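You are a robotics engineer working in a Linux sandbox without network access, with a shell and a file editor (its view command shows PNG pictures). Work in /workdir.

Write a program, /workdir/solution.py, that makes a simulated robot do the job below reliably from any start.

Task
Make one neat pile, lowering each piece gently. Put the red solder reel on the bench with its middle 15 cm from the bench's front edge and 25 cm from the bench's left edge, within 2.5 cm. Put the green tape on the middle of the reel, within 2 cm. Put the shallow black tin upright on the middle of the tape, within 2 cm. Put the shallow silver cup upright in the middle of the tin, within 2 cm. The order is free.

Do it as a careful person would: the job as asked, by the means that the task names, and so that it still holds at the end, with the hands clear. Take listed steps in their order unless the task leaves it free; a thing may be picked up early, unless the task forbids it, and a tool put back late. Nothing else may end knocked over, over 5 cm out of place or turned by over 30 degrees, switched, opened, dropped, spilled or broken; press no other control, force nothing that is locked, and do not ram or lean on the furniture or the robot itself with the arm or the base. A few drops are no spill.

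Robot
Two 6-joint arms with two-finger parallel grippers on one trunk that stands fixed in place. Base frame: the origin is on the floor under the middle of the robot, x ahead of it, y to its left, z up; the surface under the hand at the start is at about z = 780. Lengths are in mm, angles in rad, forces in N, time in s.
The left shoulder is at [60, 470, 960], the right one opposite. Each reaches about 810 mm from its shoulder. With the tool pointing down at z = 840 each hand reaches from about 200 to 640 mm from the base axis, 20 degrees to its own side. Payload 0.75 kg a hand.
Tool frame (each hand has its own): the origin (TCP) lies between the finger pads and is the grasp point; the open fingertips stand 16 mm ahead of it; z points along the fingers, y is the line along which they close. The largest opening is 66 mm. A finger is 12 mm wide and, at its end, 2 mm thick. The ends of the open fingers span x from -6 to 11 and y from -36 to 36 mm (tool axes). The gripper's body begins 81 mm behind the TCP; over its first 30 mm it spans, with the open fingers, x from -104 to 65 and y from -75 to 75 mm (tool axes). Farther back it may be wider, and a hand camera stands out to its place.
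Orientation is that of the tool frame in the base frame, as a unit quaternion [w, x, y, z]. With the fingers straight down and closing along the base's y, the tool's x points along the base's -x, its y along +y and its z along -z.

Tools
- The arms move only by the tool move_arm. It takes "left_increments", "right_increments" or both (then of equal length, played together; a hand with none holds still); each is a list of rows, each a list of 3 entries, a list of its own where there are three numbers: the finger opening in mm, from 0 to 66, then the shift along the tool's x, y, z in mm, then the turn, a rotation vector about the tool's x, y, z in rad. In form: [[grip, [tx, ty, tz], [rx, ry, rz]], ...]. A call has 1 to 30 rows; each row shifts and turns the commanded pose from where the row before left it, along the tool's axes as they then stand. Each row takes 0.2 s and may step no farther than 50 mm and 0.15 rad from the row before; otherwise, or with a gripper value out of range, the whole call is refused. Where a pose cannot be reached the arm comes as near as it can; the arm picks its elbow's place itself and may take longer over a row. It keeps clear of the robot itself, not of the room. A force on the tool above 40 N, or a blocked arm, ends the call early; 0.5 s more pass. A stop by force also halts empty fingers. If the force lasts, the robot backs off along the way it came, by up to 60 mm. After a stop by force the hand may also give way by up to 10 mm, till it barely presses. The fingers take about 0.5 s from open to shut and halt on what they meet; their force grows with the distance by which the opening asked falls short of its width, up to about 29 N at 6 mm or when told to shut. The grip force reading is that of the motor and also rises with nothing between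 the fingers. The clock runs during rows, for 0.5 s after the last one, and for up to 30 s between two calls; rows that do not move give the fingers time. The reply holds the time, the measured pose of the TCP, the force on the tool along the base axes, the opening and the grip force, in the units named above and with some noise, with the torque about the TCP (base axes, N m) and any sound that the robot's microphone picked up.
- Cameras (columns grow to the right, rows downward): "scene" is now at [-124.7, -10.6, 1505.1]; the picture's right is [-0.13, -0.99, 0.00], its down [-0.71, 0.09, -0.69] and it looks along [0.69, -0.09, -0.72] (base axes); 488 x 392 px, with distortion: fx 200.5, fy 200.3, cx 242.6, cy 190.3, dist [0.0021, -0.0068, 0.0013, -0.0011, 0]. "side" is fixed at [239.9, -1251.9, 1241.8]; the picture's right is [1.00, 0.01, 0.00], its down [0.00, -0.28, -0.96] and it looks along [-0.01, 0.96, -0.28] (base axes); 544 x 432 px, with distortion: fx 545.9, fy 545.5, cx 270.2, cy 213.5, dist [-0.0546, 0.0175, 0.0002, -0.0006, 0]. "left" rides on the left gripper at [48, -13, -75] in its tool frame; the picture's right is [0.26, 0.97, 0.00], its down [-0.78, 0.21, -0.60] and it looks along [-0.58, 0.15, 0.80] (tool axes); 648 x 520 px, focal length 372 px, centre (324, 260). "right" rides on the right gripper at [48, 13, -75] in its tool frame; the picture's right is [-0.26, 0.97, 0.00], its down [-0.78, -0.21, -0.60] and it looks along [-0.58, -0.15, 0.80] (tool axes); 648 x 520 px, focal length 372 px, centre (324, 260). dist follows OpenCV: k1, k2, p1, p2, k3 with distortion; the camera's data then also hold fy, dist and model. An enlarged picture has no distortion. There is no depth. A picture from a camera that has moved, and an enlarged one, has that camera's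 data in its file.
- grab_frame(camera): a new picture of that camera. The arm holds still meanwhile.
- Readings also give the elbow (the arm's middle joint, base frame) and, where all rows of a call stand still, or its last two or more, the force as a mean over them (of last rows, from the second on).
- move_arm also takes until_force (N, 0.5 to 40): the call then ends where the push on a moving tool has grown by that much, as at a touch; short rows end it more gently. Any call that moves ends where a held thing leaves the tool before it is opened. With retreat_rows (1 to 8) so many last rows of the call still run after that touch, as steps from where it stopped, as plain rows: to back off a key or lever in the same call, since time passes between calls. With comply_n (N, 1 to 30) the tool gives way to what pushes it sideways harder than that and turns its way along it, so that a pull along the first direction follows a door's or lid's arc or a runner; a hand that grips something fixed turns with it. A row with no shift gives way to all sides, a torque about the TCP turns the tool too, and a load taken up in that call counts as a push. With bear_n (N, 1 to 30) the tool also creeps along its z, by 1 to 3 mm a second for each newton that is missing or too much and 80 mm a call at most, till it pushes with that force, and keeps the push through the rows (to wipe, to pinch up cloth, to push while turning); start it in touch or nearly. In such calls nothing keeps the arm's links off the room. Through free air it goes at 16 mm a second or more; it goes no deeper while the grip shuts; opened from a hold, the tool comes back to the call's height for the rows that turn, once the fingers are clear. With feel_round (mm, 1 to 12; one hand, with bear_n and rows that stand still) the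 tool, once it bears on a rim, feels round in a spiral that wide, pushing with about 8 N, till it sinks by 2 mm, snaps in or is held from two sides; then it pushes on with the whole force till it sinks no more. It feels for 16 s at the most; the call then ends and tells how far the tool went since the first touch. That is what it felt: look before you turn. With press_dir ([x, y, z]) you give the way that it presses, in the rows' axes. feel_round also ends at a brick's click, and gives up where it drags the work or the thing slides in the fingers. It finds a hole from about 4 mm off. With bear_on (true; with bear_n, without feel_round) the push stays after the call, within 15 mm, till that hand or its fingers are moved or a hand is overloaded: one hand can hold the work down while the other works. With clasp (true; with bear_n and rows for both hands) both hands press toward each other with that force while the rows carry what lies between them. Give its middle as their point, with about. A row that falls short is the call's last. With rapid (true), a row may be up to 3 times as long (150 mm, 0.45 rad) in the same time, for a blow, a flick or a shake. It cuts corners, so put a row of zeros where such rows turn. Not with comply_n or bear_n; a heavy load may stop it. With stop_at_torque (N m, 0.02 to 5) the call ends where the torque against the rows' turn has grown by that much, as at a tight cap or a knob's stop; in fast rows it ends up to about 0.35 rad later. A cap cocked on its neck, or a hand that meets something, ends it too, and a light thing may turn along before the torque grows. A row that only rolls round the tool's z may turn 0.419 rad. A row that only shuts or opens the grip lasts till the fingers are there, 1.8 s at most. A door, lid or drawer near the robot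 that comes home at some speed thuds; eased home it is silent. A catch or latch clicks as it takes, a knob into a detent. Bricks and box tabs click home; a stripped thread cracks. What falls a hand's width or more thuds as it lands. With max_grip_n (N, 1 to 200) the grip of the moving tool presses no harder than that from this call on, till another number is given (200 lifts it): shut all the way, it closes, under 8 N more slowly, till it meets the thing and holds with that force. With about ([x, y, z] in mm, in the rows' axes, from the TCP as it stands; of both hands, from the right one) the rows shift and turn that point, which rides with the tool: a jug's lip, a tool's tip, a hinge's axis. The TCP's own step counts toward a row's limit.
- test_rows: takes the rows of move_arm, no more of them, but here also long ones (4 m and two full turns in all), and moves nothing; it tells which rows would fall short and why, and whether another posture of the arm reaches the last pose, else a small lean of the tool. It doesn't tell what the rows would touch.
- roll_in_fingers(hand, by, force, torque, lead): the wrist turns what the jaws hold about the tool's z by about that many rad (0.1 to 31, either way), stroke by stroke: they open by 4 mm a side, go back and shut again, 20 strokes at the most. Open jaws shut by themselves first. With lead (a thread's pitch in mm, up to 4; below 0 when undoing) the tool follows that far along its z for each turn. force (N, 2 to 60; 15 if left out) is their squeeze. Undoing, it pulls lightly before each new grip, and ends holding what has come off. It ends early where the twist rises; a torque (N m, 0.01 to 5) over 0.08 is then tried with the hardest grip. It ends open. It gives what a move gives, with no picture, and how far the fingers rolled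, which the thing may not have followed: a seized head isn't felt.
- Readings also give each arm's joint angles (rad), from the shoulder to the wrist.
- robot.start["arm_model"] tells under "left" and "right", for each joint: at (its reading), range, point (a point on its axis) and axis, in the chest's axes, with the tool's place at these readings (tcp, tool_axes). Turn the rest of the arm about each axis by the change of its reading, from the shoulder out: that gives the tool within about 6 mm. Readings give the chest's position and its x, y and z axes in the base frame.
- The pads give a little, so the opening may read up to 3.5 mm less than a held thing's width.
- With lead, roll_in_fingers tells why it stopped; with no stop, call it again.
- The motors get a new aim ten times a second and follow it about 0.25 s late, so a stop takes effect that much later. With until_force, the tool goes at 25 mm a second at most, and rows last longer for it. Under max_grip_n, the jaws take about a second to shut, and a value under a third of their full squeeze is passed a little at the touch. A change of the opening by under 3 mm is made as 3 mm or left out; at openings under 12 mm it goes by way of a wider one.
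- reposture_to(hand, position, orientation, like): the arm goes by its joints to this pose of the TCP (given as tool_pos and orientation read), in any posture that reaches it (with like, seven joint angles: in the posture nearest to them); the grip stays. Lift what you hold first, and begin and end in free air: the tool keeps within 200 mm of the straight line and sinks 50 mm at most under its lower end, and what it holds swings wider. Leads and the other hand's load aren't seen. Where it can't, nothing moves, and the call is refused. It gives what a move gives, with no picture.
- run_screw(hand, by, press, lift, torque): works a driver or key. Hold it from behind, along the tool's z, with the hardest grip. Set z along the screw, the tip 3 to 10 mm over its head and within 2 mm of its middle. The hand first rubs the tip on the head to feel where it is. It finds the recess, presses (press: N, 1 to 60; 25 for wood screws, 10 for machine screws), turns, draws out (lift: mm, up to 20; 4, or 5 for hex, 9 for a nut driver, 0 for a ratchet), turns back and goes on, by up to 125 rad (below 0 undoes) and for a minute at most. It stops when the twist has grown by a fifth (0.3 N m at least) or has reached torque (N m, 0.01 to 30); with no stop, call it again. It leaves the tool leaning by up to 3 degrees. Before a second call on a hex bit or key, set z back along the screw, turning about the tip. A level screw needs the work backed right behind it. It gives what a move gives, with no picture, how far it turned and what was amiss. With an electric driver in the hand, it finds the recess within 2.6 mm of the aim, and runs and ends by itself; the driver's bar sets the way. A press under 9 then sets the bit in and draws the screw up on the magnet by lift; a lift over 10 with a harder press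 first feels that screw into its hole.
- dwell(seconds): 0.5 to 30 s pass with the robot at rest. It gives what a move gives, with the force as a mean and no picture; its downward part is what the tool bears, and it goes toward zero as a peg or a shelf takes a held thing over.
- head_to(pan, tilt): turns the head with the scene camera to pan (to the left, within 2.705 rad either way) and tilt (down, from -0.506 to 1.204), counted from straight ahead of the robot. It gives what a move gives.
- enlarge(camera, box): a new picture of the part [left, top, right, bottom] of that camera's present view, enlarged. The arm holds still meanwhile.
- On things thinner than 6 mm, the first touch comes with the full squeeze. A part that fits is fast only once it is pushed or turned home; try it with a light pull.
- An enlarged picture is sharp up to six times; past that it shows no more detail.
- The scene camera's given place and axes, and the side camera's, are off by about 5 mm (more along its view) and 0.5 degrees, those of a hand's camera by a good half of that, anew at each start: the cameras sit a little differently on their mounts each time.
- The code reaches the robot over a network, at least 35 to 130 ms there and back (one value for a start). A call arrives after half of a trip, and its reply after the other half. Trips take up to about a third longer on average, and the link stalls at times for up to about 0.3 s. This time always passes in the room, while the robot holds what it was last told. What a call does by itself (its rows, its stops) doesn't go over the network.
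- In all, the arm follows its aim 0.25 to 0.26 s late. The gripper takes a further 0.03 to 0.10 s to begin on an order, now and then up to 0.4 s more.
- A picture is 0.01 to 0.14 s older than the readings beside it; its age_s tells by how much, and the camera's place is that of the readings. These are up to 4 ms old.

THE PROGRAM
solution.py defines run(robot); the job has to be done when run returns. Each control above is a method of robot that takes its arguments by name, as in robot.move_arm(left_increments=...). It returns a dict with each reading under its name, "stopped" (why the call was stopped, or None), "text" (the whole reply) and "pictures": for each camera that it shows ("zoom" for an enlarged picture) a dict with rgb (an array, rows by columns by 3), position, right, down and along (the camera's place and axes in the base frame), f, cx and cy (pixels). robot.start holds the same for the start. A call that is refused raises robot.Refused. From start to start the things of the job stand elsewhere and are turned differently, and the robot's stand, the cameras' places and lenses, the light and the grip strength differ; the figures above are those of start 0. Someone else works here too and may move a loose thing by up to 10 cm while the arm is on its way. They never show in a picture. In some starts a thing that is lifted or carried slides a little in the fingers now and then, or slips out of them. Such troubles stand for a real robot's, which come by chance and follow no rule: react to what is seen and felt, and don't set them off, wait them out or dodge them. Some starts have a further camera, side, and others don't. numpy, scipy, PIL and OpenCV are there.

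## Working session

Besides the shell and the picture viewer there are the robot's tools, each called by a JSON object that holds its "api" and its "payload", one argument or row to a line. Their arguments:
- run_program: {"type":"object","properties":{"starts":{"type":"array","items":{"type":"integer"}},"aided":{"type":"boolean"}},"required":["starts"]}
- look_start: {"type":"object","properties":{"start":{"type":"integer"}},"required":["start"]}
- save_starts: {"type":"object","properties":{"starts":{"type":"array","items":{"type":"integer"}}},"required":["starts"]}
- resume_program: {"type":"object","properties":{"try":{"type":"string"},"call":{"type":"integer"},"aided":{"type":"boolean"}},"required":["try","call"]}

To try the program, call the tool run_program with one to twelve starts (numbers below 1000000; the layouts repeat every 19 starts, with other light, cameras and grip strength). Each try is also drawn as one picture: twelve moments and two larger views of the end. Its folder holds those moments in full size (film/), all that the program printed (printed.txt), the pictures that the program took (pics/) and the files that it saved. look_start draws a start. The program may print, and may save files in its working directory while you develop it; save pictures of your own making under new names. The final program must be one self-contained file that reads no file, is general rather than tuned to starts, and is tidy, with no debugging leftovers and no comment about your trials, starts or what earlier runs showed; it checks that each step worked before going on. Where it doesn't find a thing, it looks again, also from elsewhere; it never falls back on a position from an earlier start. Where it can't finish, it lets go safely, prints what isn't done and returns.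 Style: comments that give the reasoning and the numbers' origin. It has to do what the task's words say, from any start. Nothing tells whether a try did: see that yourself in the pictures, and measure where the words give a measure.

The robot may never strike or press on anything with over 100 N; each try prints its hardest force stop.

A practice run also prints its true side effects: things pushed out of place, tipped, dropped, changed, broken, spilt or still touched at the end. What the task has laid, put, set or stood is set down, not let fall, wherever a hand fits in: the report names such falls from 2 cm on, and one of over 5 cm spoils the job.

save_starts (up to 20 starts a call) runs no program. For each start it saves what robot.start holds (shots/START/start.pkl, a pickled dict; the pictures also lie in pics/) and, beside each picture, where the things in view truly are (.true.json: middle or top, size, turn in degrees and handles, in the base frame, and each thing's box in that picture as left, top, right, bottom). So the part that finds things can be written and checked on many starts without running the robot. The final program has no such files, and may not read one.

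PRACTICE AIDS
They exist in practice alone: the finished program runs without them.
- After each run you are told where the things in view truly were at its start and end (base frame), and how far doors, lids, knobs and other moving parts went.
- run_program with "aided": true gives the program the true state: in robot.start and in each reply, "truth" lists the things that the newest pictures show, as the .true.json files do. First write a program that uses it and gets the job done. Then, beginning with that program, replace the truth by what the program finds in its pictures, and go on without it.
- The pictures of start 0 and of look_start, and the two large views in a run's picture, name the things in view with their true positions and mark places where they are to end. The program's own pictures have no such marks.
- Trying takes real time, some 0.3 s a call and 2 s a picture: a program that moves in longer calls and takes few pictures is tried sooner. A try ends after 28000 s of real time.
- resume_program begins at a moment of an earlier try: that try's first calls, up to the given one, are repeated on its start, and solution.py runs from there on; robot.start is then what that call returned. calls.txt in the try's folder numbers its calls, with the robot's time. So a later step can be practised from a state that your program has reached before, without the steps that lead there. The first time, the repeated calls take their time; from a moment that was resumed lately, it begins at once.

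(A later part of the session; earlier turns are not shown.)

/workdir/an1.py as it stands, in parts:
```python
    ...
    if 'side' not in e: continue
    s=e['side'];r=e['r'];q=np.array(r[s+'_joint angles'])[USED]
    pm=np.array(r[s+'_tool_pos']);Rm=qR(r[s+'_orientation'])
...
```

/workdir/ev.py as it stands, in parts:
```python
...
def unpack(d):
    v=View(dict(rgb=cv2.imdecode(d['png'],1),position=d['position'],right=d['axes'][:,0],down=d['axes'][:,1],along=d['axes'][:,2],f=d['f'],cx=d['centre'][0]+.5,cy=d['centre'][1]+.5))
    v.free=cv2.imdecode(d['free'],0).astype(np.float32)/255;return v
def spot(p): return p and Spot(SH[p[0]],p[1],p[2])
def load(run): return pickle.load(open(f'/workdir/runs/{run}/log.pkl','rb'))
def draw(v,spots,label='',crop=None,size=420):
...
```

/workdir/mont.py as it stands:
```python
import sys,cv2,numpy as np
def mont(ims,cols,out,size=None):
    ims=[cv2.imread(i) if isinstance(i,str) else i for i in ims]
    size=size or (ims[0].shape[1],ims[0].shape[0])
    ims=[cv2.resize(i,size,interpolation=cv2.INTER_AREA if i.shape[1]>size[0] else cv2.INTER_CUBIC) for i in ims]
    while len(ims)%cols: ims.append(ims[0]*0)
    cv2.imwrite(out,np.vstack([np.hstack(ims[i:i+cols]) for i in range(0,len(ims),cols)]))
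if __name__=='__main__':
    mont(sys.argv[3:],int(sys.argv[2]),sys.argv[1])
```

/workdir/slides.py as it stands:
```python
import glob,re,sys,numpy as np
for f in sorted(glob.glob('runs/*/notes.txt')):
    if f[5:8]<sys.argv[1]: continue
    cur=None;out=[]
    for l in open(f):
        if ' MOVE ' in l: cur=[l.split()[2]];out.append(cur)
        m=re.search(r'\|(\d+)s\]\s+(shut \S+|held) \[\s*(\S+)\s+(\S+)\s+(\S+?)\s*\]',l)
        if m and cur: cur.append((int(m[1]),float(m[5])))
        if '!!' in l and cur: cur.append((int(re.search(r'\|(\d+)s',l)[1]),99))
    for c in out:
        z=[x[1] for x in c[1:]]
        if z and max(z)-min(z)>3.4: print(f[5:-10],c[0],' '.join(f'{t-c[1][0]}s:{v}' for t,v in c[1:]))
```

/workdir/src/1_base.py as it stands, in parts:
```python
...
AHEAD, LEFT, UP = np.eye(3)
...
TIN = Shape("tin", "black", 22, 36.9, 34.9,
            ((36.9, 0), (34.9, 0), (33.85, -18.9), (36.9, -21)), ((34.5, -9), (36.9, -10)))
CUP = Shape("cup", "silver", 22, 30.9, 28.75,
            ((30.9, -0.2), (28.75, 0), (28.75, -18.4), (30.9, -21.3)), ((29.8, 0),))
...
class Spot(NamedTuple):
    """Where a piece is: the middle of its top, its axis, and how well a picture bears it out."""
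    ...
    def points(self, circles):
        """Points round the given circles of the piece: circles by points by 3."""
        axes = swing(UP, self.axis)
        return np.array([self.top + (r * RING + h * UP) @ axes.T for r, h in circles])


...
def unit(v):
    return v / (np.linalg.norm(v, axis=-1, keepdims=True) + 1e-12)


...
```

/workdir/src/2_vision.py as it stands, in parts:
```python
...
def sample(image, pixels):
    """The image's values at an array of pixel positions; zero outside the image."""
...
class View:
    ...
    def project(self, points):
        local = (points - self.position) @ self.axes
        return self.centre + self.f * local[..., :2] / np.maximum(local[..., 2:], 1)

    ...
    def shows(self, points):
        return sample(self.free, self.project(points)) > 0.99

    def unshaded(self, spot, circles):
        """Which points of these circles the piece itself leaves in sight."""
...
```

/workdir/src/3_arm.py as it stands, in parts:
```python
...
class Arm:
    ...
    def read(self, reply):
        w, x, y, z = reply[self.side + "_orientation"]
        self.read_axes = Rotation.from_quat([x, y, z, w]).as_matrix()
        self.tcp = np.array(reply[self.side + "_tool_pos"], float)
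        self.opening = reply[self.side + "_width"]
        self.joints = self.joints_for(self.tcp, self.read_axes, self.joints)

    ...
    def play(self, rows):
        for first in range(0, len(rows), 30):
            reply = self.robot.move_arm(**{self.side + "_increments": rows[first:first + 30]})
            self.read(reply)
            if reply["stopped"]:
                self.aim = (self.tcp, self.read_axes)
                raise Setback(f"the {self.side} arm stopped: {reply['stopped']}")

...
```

```bash
cd /workdir && cat > e3.py <<'E'
from ev import *
ims=[]
def rect(v,origin,outward,along,out,run):
    along=unit(along-(along@outward)*outward)
    grid=origin+out[None,:,None]*outward+run[:,None,None]*along
    im=sample(v.rgb,v.project(grid));fr=v.shows(grid)
    im=(255*np.clip(im[...,::-1]/np.percentile(im[fr],60)*.55,0,1)**.8).astype(np.uint8);im[~fr]//=3
    return im
for run in sys.argv[1:]:
    for e in load(run):
        if e[0]=='edge' and abs(e[3][1][0])>.5:
            v=unpack(e[2]);o,outw,reach,al=e[3]
            im=rect(v,o,outw,al,np.arange(-20,130,.7),np.arange(-100,260,.7)).copy()
            for d,n,f in e[4]:
                al2=unit(al-(al@outw)*outw);lean=-(n@al2)/(n@outw)
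                for r in(-80,0,80,160,240): cv2.circle(im,(int((d-4+lean*r+20)/.7),int((r+100)/.7)),2,(0,255,255),-1)
            print(e[1],[(round(d),round(f,2)) for d,n,f in e[4]])
            ims.append(im)
mont(ims,8,'pics/a.png')
E
python3 e3.py 010_start23 009_start31
```

```text
22 [(48, np.float64(0.58)), (67, np.float64(0.55)), (87, np.float64(0.52))]
25 [(70, np.float64(0.7)), (79, np.float64(0.67)), (98, np.float64(0.86)), (111, np.float64(0.98))]
28 [(61, np.float64(0.58)), (66, np.float64(0.61)), (90, np.float64(0.49))]
36 [(48, np.float64(0.46)), (60, np.float64(0.47)), (67, np.float64(0.6)), (72, np.float64(0.78)), (125, np.float64(0.46)), (126, np.float64(0.46))]
44 [(61, np.float64(0.76)), (92, np.float64(0.49)), (104, np.float64(0.96))]
22 [(23, np.float64(0.73)), (33, np.float64(0.49)), (56, np.float64(0.69)), (66, np.float64(0.79))]
25 [(27, np.float64(0.56)), (31, np.float64(0.5)), (41, np.float64(0.92)), (54, np.float64(0.74)), (64, np.float64(0.96)), (65, np.float64(0.96))]
28 [(27, np.float64(0.63)), (35, np.float64(0.58)), (63, np.float64(0.84))]
```

View /workdir/pics/a.png

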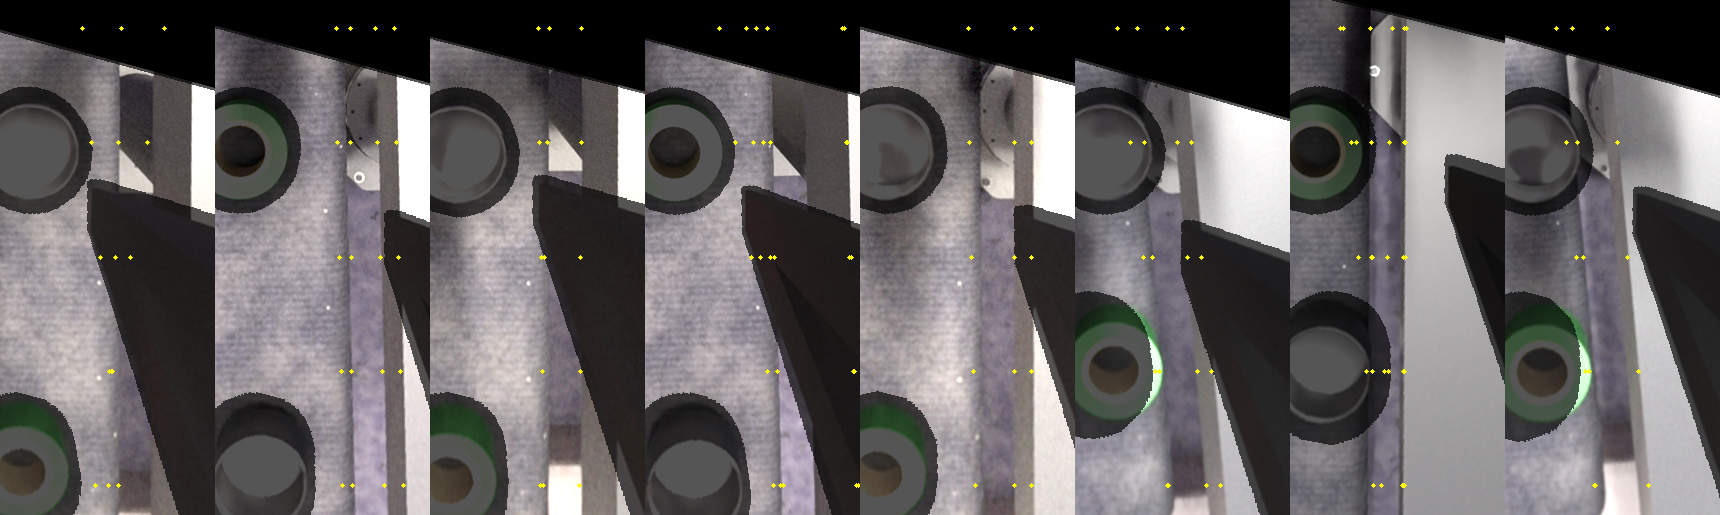

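```bash
cd /workdir && python3 - <<'E'
from ev import *
import os
rows=[]
for run in sorted(os.listdir('runs')):
    if run<'008':continue
    for e in load(run):
        if e[0]=='call' and e[2]=='move_arm':
            r=e[4];s=list(e[3])[0][:-11];rows.append((r[s+'_joint angles'][3],np.linalg.norm(r[s+'_contact_force'])))
R=np.array(rows)
for a in np.arange(.4,1.3,.1):
    m=(R[:,0]>=a)&(R[:,0]<a+.1)
    if m.sum():print(round(a,1),m.sum(),np.percentile(R[m,1],[50,90,99,100]))
for e in load('010_start19'):
    if e[0]=='call' and 81<=e[1]<=87 and e[2]=='move_arm':
        r=e[4];s='right';w,x,y,z=r[s+'_orientation'];A=Rotation.from_quat([x,y,z,w]).as_matrix()
        print(e[1],r[s+'_tool_pos'],'z',A[:,2]*57,'x',A[:,0]*10,'F',r[s+'_contact_force'],r[s+'_width'],r['text'][:150].replace('\n',' '))
E
sed -n '/MOVE cup/,$p' runs/010_start19/notes.txt | grep -E "MOVE|SETBACK|survey|FAULT" | cut -c1-128 | head -52
```

```text
0.4 4 [20.2 33.9 34.8 34.9]
0.5 24 [23.  38.4 39.2 39.3]
0.6 30 [26.9 34.4 36.7 37.1]
0.7 85 [13.5 32.9 36.4 36.5]
0.8 205 [13.1 32.1 35.2 36.3]
0.9 280 [13.  29.3 34.3 34.9]
1.0 254 [13.4 27.  31.4 33.7]
1.1 309 [11.4 25.4 28.4 29.2]
1.2 246 [ 9.8 23.1 25.4 28.3]
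81 [247.5, 67.7, 847.0] z [  2.1  -1.8 -56.9] x [-10.   -0.4  -0.4] F [-10.6, -30.0, -2.3] 34.1 t: 120.0 left_tool_pos: [333.7, 326.9, 1023.1] left_orientation: [-0.002, 0.245, 0.969, 0.005] left_contact_force: [0.0, 0.3, 0.2] left_torque: [-0.03
83 [247.9, 65.0, 816.3] z [  1.4  -2.6 -56.9] x [-10.   -0.4  -0.2] F [-1.3, -2.4, 4.6] 34.1 t: 122.1 left_tool_pos: [333.7, 326.9, 1023.0] left_orientation: [-0.002, 0.245, 0.969, 0.005] left_contact_force: [0.0, 1.1, 0.6] left_torque: [0.01,
84 [247.8, 65.3, 815.8] z [  1.   -2.4 -56.9] x [-10.   -0.4  -0.2] F [8.3, 26.7, -1.2] 34.1 t: 123.2 left_tool_pos: [333.7, 326.9, 1023.0] left_orientation: [-0.002, 0.245, 0.969, 0.005] left_contact_force: [-0.9, 2.0, 1.1] left_torque: [-0.0
85 [248.3, 64.1, 814.9] z [  1.2  -2.5 -56.9] x [-10.   -0.4  -0.2] F [9.3, 28.1, -4.0] 34.1 t: 124.4 left_tool_pos: [333.7, 326.9, 1023.0] left_orientation: [-0.002, 0.245, 0.969, 0.005] left_contact_force: [0.2, -0.3, -0.5] left_torque: [0.0
86 [248.6, 64.4, 814.4] z [  1.3  -2.3 -56.9] x [-10.   -0.4  -0.2] F [3.3, 12.7, 2.8] 34.1 t: 125.4 left_tool_pos: [333.7, 326.9, 1023.0] left_orientation: [-0.002, 0.245, 0.969, 0.005] left_contact_force: [-1.0, 0.4, 0.5] left_torque: [0.02
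87 [248.6, 64.4, 814.2] z [  1.3  -2.3 -56.9] x [-10.   -0.4  -0.2] F [3.0, 7.8, 1.7] 34.1 t: 126.5 left_tool_pos: [333.7, 326.9, 1023.0] left_orientation: [-0.002, 0.245, 0.969, 0.005] left_contact_force: [-0.1, 1.0, -0.6] left_mean force: 
[191|245s] MOVE cup right swivel -0.8 lean 0.0 side -1 cost 7.4 rank 4 to [338.  -78.5 830.5]
[206|268s] SETBACK the right arm stopped: stopped in row 11 (right hand): the held thing left the tool; the commanded pose is no
[215|278s] survey reel [341.9 -84.  808. ] dz 0 tilt 0.1 fit 0.89 on None true [353.7 -83.3 780. ]
[215|278s] survey cup [ 277.4 -214.8  802. ] dz -1 tilt 0.2 fit 0.76 on None true [ 288. -215.  780.]
[215|278s] survey tape [337.9 -81.7 827. ] dz 0 tilt 0.0 fit 0.45 on reel true [350. -79. 808.]
[215|278s] survey tin [337.7 -78.6 849. ] dz -5 tilt 0.5 fit 0.66 on tape true [349. -78. 827.]
[216|278s] MOVE cup right swivel 0.0 lean 0.0 side -1 cost 5.0 rank 0 to [337.7 -78.6 830.5]
[236|312s] !! FAULT ('cup', 3) [{'centre': [364.0, -76.0, 794.0], 'tilt': 0, 'foot_top_z': [780.0, 808.0]}, {'centre': [342.0, -
[237|312s] SETBACK the cup has slipped true [ 390. -106.  768.]
[247|321s] survey reel [342.  -83.6 808. ] dz 0 tilt 0.0 fit 0.47 on None true [353.7 -83.3 780. ]
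[247|321s] survey tape [337.9 -81.7 827. ] dz 0 tilt 0.0 fit 0.45 on reel true [342. -74. 808.]
[247|321s] survey tin [325.4 -69.  849. ] dz -11 tilt 1.8 fit 0.69 on tape true [335. -68. 827.]
[247|321s] survey cup [313.6 -67.6 852.3] dz -5 tilt 6.9 fit 0.45 on tin true [ 390. -106.  768.]
[248|321s] MOVE tin right swivel 0.4 lean 0.0 side 1 cost 27.44 rank 0 to [337.9 -81.7 827. ]
[286|386s] survey reel [341.7 -83.5 808. ] dz 0 tilt 0.1 fit 0.64 on None true [353.7 -83.3 780. ]
[286|386s] survey tape [331.4 -74.6 827. ] dz 0 tilt 0.1 fit 0.87 on reel true [343. -74. 808.]
[286|386s] survey cup [ 391.6 -115.6  811. ] dz 0 tilt 38.8 fit 0.59 on None true [ 396. -110.  771.]
[286|386s] survey tin [331.4 -73.4 849. ] dz -5 tilt 0.5 fit 0.7 on tape true [343. -73. 827.]
[287|386s] MOVE cup right swivel -0.8 lean 0.0 side -1 cost 1.75 rank 0 to [331.4 -73.4 830.5]
[319|444s] SETBACK the cup did not come down on its place true [343. -66. 842.]
[361|486s] survey reel [342.8 -84.1 808. ] dz -1 tilt 0.4 fit 0.82 on None true [353.7 -83.3 780. ]
[361|486s] survey tape [312.9 -56.7 815.2] dz 0 tilt 47.7 fit 0.72 on None true [329. -61. 773.]
[361|486s] survey tin [295.7 -39.4 814. ] dz 0 tilt 45.1 fit 0.73 on None true [308. -43. 767.]
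[362|486s] MOVE tin right swivel 0.4 lean 0.0 side 1 cost 25.13 rank 0 to [293.   45.8 780. ]
[405|584s] survey reel [342.6 -83.9 808. ] dz -1 tilt 0.2 fit 0.82 on None true [353.7 -83.3 780. ]
[405|584s] survey tin [288.3  47.  802. ] dz -6 tilt 0.3 fit 0.73 on None true [299.  49. 780.]
[405|584s] survey tape [313.1 -56.3 814.2] dz 0 tilt 46.9 fit 0.89 on None true [328. -60. 773.]
[406|584s] MOVE tape right swivel 0.8 lean 0.0 side 1 cost 14.45 rank 0 to [342.6 -83.9 808. ]
[447|650s] survey reel [342.1 -83.7 808. ] dz -1 tilt 0.3 fit 0.89 on None true [353.7 -83.3 780. ]
[447|650s] survey tin [288.3  46.9 802. ] dz -6 tilt 0.3 fit 0.74 on None true [299.  49. 780.]
[447|650s] survey cup [ 396.4 -101.7  802. ] dz -4 tilt 0.2 fit 0.57 on None true [ 409. -101.  780.]
[447|650s] survey tape [342.6 -82.1 827. ] dz -1 tilt 0.1 fit 0.91 on reel true [354. -81. 808.]
[448|650s] MOVE tape right swivel 0.0 lean 0.0 side -1 cost 7.0 rank 0 to [ 303.  -204.2  780. ]
[481|699s] survey reel [342.9 -84.  808. ] dz -2 tilt 0.2 fit 0.86 on None true [353.7 -83.3 780. ]
[481|699s] survey tape [ 302.  -203.7  799. ] dz 0 tilt 0.2 fit 0.92 on None true [ 313. -204.  780.]
[481|699s] survey tin [288.3  46.9 802. ] dz -6 tilt 0.2 fit 0.74 on None true [299.  49. 780.]
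[481|699s] survey cup [ 396.6 -102.   802. ] dz -3 tilt 0.3 fit 0.66 on None true [ 409. -101.  780.]
[483|699s] MOVE cup right swivel -1.2 lean 0.0 side -1 cost 8.6 rank 0 to [ 383.  -264.2  780. ]
[498|725s] SETBACK the right arm stopped: stopped in row 10 (right hand): the held thing left the tool; the commanded pose is no
[509|734s] survey reel [342.4 -82.8 808. ] dz -1 tilt 0.2 fit 0.89 on None true [353.1 -81.8 780. ]
[509|734s] survey tape [ 302.  -203.7  799. ] dz 0 tilt 0.2 fit 0.92 on None true [ 313. -204.  780.]
[509|734s] survey tin [288.3  46.9 802. ] dz -6 tilt 0.2 fit 0.73 on None true [299.  49. 780.]
[509|734s] survey cup [ 394.6 -131.4  802. ] dz -4 tilt 0.3 fit 0.76 on None true [ 407. -131.  780.]
[510|734s] MOVE tape right swivel 0.0 lean 0.0 side -1 cost 7.0 rank 0 to [342.4 -82.8 808. ]
[548|789s] survey reel [341.8 -82.3 808. ] dz -1 tilt 0.3 fit 0.86 on None true [353.1 -81.8 780. ]
[548|789s] survey tin [288.3  46.9 802. ] dz -6 tilt 0.2 fit 0.74 on None true [299.  49. 780.]
[548|789s] survey cup [ 394.7 -131.5  802. ] dz -3 tilt 0.2 fit 0.7 on None true [ 407. -131.  780.]
[548|789s] survey tape [343.4 -81.9 827. ] dz -1 tilt 0.3 fit 0.93 on reel true [354. -81. 808.]
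[550|789s] MOVE cup right swivel -1.2 lean 0.0 side -1 cost 8.6 rank 0 to [ 383.  -204.2  780. ]
[593|845s] survey reel [341.8 -82.6 808. ] dz -1 tilt 0.3 fit 0.88 on None true [353.1 -81.8 780. ]
[593|845s] survey tin [288.3  46.9 802. ] dz -6 tilt 0.3 fit 0.74 on None true [299.  49. 780.]
[593|845s] survey cup [ 383.6 -203.   802. ] dz -2 tilt 0.2 fit 0.8 on None true [ 396. -203.  780.]
```

```bash
cd /workdir && python3 slides.py 010; grep -E "^\[(20[0-6]|49[3-8]|30[0-9]|31[0-9]|32[0-9]|33[0-9])\|" runs/010_start19/notes.txt | grep -vE "settle|lower|survey" | cut -c1-135; echo; grep -E "^\[(14[6-9]|15[0-9]|16[0-9]|17[0-9]|18[0-9]|19[0-9])\|" runs/010_start23/notes.txt | grep -E "survey|MOVE|SETB|held|shut|let go" | cut -c1-135|head -22; python3 - <<'E'
from ev import *
L=load('010_start19')
ims=[draw(unpack(e[2]),[spot(e[6]),None if e[6] else spot(e[3])],f'{e[1]} {e[3][0]} {e[7] and round(e[7],2)}',e[3][1],300) for e in L if e[0]=='find' and ((238<=e[1]<=247 and e[6] and e[3][0]=='cup') or (300<=e[1]<=319 and e[3][0]=='cup'))][:7]
ims+=[draw(unpack(e[2]),[spot(e[6]),None if e[6] else spot(e[3])],f'{e[1]} {e[3][0]} {e[7] and round(e[7],2)}',e[3][1],300) for e in load('010_start23') if e[0]=='find' and 168<=e[1]<=174][:3]
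mont(ims,5,'pics/a.png')
E
```

```text
010_start19 cup 0s:5.5 2s:5.9 6s:99
010_start19 cup 0s:5.6 2s:6.1 10s:5.8 17s:99
010_start19 cup 0s:5.6 3s:6.1 9s:99
010_start19 tin 0s:0.0 3s:1.2 11s:3.0 15s:1.1 18s:3.8
010_start20 reel 0s:-0.5 3s:-0.7 7s:3.5
010_start20 cup 0s:5.0 3s:5.8 14s:99 15s:99
010_start22 tin 0s:0.5 4s:2.9 11s:2.5 17s:99 17s:8.1 19s:6.5
010_start23 reel 0s:-0.7 4s:-1.2 7s:3.3 30s:99 31s:99
010_start23 tin 0s:1.9 2s:4.0 13s:99
010_start23 tin 0s:0.3 3s:4.0 11s:3.5 17s:1.9 20s:3.8
010_start23 cup 0s:6.0 2s:6.0 11s:6.3 14s:6.2 22s:99
010_start25 tape 0s:2.7 2s:2.2 9s:2.0 16s:99 16s:14.2 21s:14.4
010_start25 tin 0s:1.0 4s:3.5 11s:3.5 14s:4.1 16s:4.4
010_start26 reel 0s:1.7 4s:1.5 10s:99
010_start26 tin 0s:0.8 2s:2.8 10s:2.7 13s:3.1 20s:99 20s:13.4
[201|260s]   sight [ 0.1  0.  -0. ] tilt 0.1 fit 0.76
[201|260s]   at grasp [  2.2 -29.2   5.6] offset [14.2 -1.5 -0.9]
[203|262s]   shut 2.3 [  2.2 -29.8   5.5]
[205|264s]   held [  2.3 -29.6   5.9] [ -0.2   0.2 -57.3] 2.3 fit 0.79 true [ 237. -256.  795.]
[206|268s] !! stopped in row 11 (right hand): the held thing left the tool; the commanded pose is now the measured one {}
[206|268s] SETBACK the right arm stopped: stopped in row 11 (right hand): the held thing left the tool; the commanded pose is now the m
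[301|418s]   shut 3.4 [  2.  -29.8   5.6]
[304|421s]   held [  2.7 -29.3   5.8] [  0.2   0.1 -57.3] 3.4 fit 0.73 true [ 395. -110.  789.]
[307|430s]   held [  3.3 -29.1   7. ] [  0.1   0.3 -57.3] 3.4 fit 0.8 true [ 401. -105.  867.]
[307|430s]   support [ 1.2  3.1 -1.8] 0.2 fit 0.83 true [339. -70. 827.]
[309|433s]   held [  2.9 -29.3   6.4] [  0.3   0.3 -57.3] 3.4 fit 0.85 true [371. -87. 863.]
[309|433s]   drift [ 0.2 -0.   0.2] fit 0.78
[311|436s]   held [  3.  -29.1   6.2] [  0.3   0.3 -57.3] 3.4 fit 0.83 true [339. -71. 857.]
[311|436s]   miss [  2.    1.8 -10.2] 0.54 true [  0.   1. -30.]
[313|437s]   held [  3.6 -29.1   6.2] [  0.2   0.4 -57.3] 3.4 fit 0.83 true [340. -70. 853.]
[313|437s]   miss [ 0.2  0.7 -6.3] 0.53 true [ -1.   0. -26.]
[319|444s] SETBACK the cup did not come down on its place true [343. -66. 842.]
[493|716s]   shut 3.6 [  2.1 -29.8   5.6]
[496|719s]   held [  2.2 -29.6   6.1] [  0.9   0.  -57.3] 3.6 fit 0.73 true [ 410. -100.  795.]
[498|725s] !! stopped in row 10 (right hand): the held thing left the tool; the commanded pose is now the measured one {}
[498|725s] SETBACK the right arm stopped: stopped in row 10 (right hand): the held thing left the tool; the commanded pose is now the m

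[146|223s] SETBACK the tin has slipped true [417. -61. 780.]
[155|233s] survey reel [360.  -26.9 808. ] dz 0 tilt 0.1 fit 0.91 on None true [351.2 -28.8 780. ]
[155|233s] survey tin [428.  -57.7 802. ] dz 3 tilt 0.4 fit 0.59 on None true [417. -61. 780.]
[155|233s] survey cup [274.6 -99.9 802. ] dz 3 tilt 0.8 fit 0.7 on None true [ 265. -102.  780.]
[155|233s] survey tape [360.9 -29.1 827. ] dz 3 tilt 0.8 fit 0.92 on reel true [351. -32. 808.]
[156|233s] MOVE tin right swivel 1.2 lean 0.0 side -1 cost 11.1 rank 0 to [360.9 -29.1 827. ]
[168|269s]   shut 5.2 [  3.5 -35.9   1.7]
[171|272s]   held [  1.1 -37.5   4.8] [  3.   -7.5 -56.7] 4.4 fit 0.56 true [413. -61. 783.]
[174|280s]   held [  2.2 -37.1   4.9] [  2.1  -5.2 -57. ] 3.9 fit 0.59 true [411. -63. 841.]
[174|280s] SETBACK the tape is not where it was seen true [411. -63. 841.]
[183|297s]   let go 20.5 [-0.1 -0.9 15.4] None None true [429. -97. 780.]
[192|309s] survey reel [397.5 -41.  808. ] dz 5 tilt 0.9 fit 0.89 on None true [386.6 -43.4 780. ]
[192|309s] survey tape [326.6   1.5 799. ] dz 5 tilt 0.7 fit 0.92 on None true [317.  -1. 780.]
[192|309s] survey tin [439.8 -94.8 802. ] dz 1 tilt 0.5 fit 0.66 on None true [429. -97. 780.]
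[192|309s] survey cup [274.7 -99.7 802. ] dz 3 tilt 0.7 fit 0.7 on None true [ 265. -102.  780.]
[193|309s] MOVE tape left swivel 0.0 lean 0.0 side 1 cost 7.0 rank 0 to [271.6  64.  780. ]
```

View /workdir/pics/a.png

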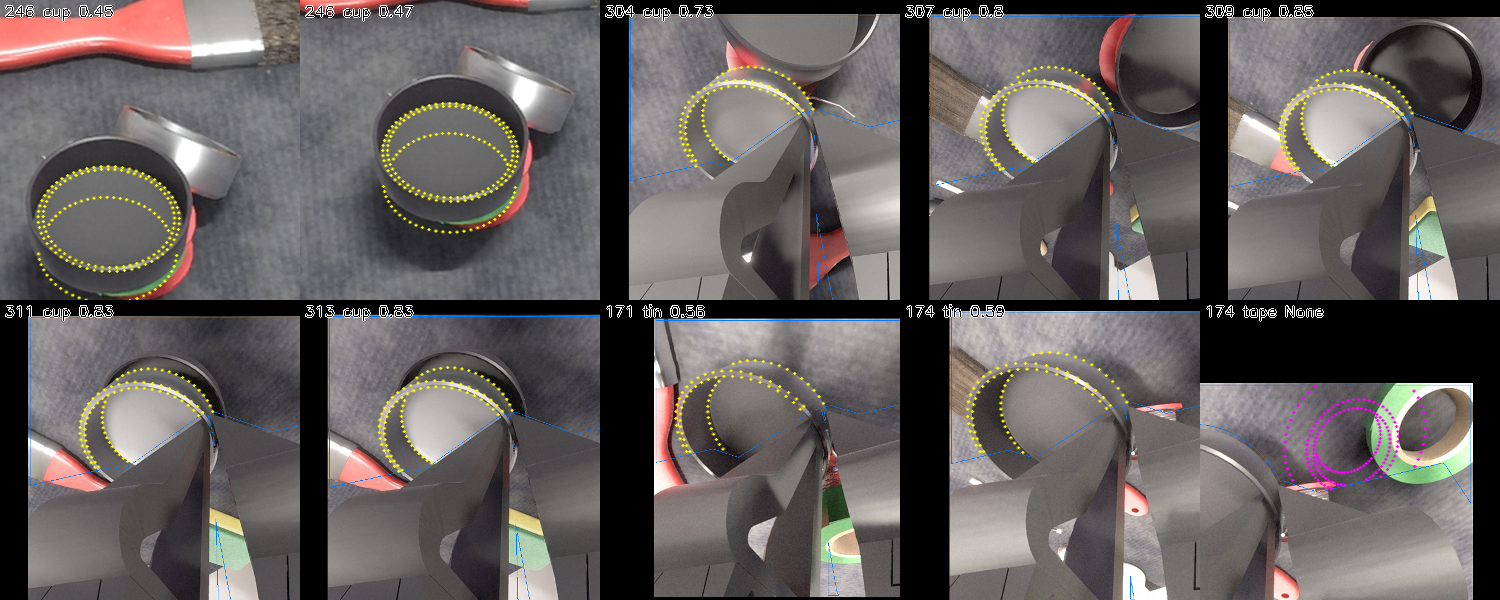

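```bash
cd /workdir && grep -E "^\[(31[3-9]|32[0-9]|33[0-9]|34[0-9])\|" runs/010_start19/notes.txt | grep -E "lower|let go" | cut -c1-100 | head -12; cat > c1.py <<'E'
from ev import *
import os
rows=[]
for run in sorted(os.listdir('runs')):
    if run<'006' or run[:3]=='007':continue
    kind=None
    for e in load(run):
        if e[0]=='call': kind=e[2] if e[2] in('enlarge','grab_frame') else kind
        if e[0]=='find' and e[6] and e[6][0] in('cup','tin') and (kind=='enlarge' or e[4][0]>12):
            v=unpack(e[2]);s=spot(e[6]);c=Spot(CUP,s.top+(3.5*UP if s.shape is TIN else 0),s.axis)
            circ=((12,-18.4),(22,-18.4),(28.75,-9))
            P=c.points(circ);P=P[v.unshaded(c,circ)&v.shows(P)]
            if len(P)<10: continue
            g=sample(v.rgb,v.project(P)).mean(1)+5;mat=np.median(v.rgb[v.free>0][::16])+5
            rows.append((s.shape.name,kind,run,e[1],e[7],*np.percentile(g/mat,[40,60,80])))
np.set_printoptions(precision=2)
for n in('cup','tin'):
  for k in('enlarge','grab_frame'):
    R=[r for r in rows if r[:2]==(n,k)];A=np.array([r[5:] for r in R]);print(n,k,len(R),np.percentile(A,[0,2,50,98,100],axis=0).T.tolist().__repr__()[:0],np.percentile(A,[0,2,50,98,100],axis=0).T[1])
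    R.sort(key=lambda r:r[6]*(1 if n=='cup' else -1));print([(r[2],r[3],round(r[4],2),round(float(r[6]),2)) for r in R[:6]])
E
python3 c1.py
```

```text
[315|440s]   lower 13.0 [ 0.9  1.4 16.1] true [342. -68. 845.]
[317|442s]   lower 10.5 [ 1.7  3.  15. ] true [342. -67. 844.]
[319|444s]   lower 8.0 [ 2.   4.2 13.6] true [343. -66. 842.]
[326|461s]   lower 20.0 [ 1.1  1.2 22. ] true [ 387. -105.  808.]
[328|463s]   lower 17.5 [ 0.5  2.  18.7] true [ 386. -104.  804.]
[330|465s]   lower 15.0 [ 0.5  3.2 16.3] true [ 386. -103.  802.]
[332|466s]   lower 12.5 [ 0.7  1.3 12.5] true [ 386. -105.  798.]
[334|468s]   lower 10.0 [0.3 1.9 9.8] true [ 386. -104.  795.]
[336|469s]   lower 7.5 [0.8 1.9 8.8] true [ 386. -105.  794.]
[338|471s]   lower 5.0 [1.7 2.2 8.1] true [ 387. -104.  794.]
[340|473s]   lower 2.5 [2.7 2.5 7.8] true [ 388. -104.  794.]
[344|478s]   let go 12.3 [-0.5 -2.1 11.6] None None true [394. -98. 776.]
cup enlarge 212  [0.92 1.8  2.5  2.94 2.96]
[('010_start19', 246, np.float64(0.45), 0.92), ('010_start19', 246, np.float64(0.47), 0.93), ('010_start19', 286, np.float64(0.58), 1.09), ('010_start19', 285, np.float64(0.59), 1.14), ('010_start20', 183, np.float64(0.53), 1.8), ('010_start20', 183, np.float64(0.52), 1.8)]
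cup grab_frame 77  [1.14 1.26 1.6  2.36 2.46]
[('006_start8', 19, np.float64(0.74), 1.14), ('010_start23', 358, np.float64(0.72), 1.23), ('006_start0', 19, np.float64(0.72), 1.28), ('006_start4', 129, np.float64(0.63), 1.33), ('006_start4', 150, np.float64(0.66), 1.34), ('008_start9', 175, np.float64(0.71), 1.35)]
tin enlarge 186  [0.38 0.79 0.87 0.96 0.96]
[('010_start19', 404, np.float64(0.73), 0.96), ('010_start19', 592, np.float64(0.74), 0.96), ('010_start19', 446, np.float64(0.74), 0.96), ('010_start19', 479, np.float64(0.74), 0.96), ('010_start19', 507, np.float64(0.73), 0.96), ('010_start19', 547, np.float64(0.74), 0.96)]
tin grab_frame 64  [0.38 0.41 0.68 1.11 1.17]
[('008_start12', 181, np.float64(0.84), 1.17), ('006_start7', 142, np.float64(0.78), 1.12), ('006_start4', 165, np.float64(0.75), 1.09), ('009_start31', 189, np.float64(0.79), 1.08), ('008_start8', 181, np.float64(0.8), 1.07), ('006_start0', 152, np.float64(0.76), 1.06)]
```

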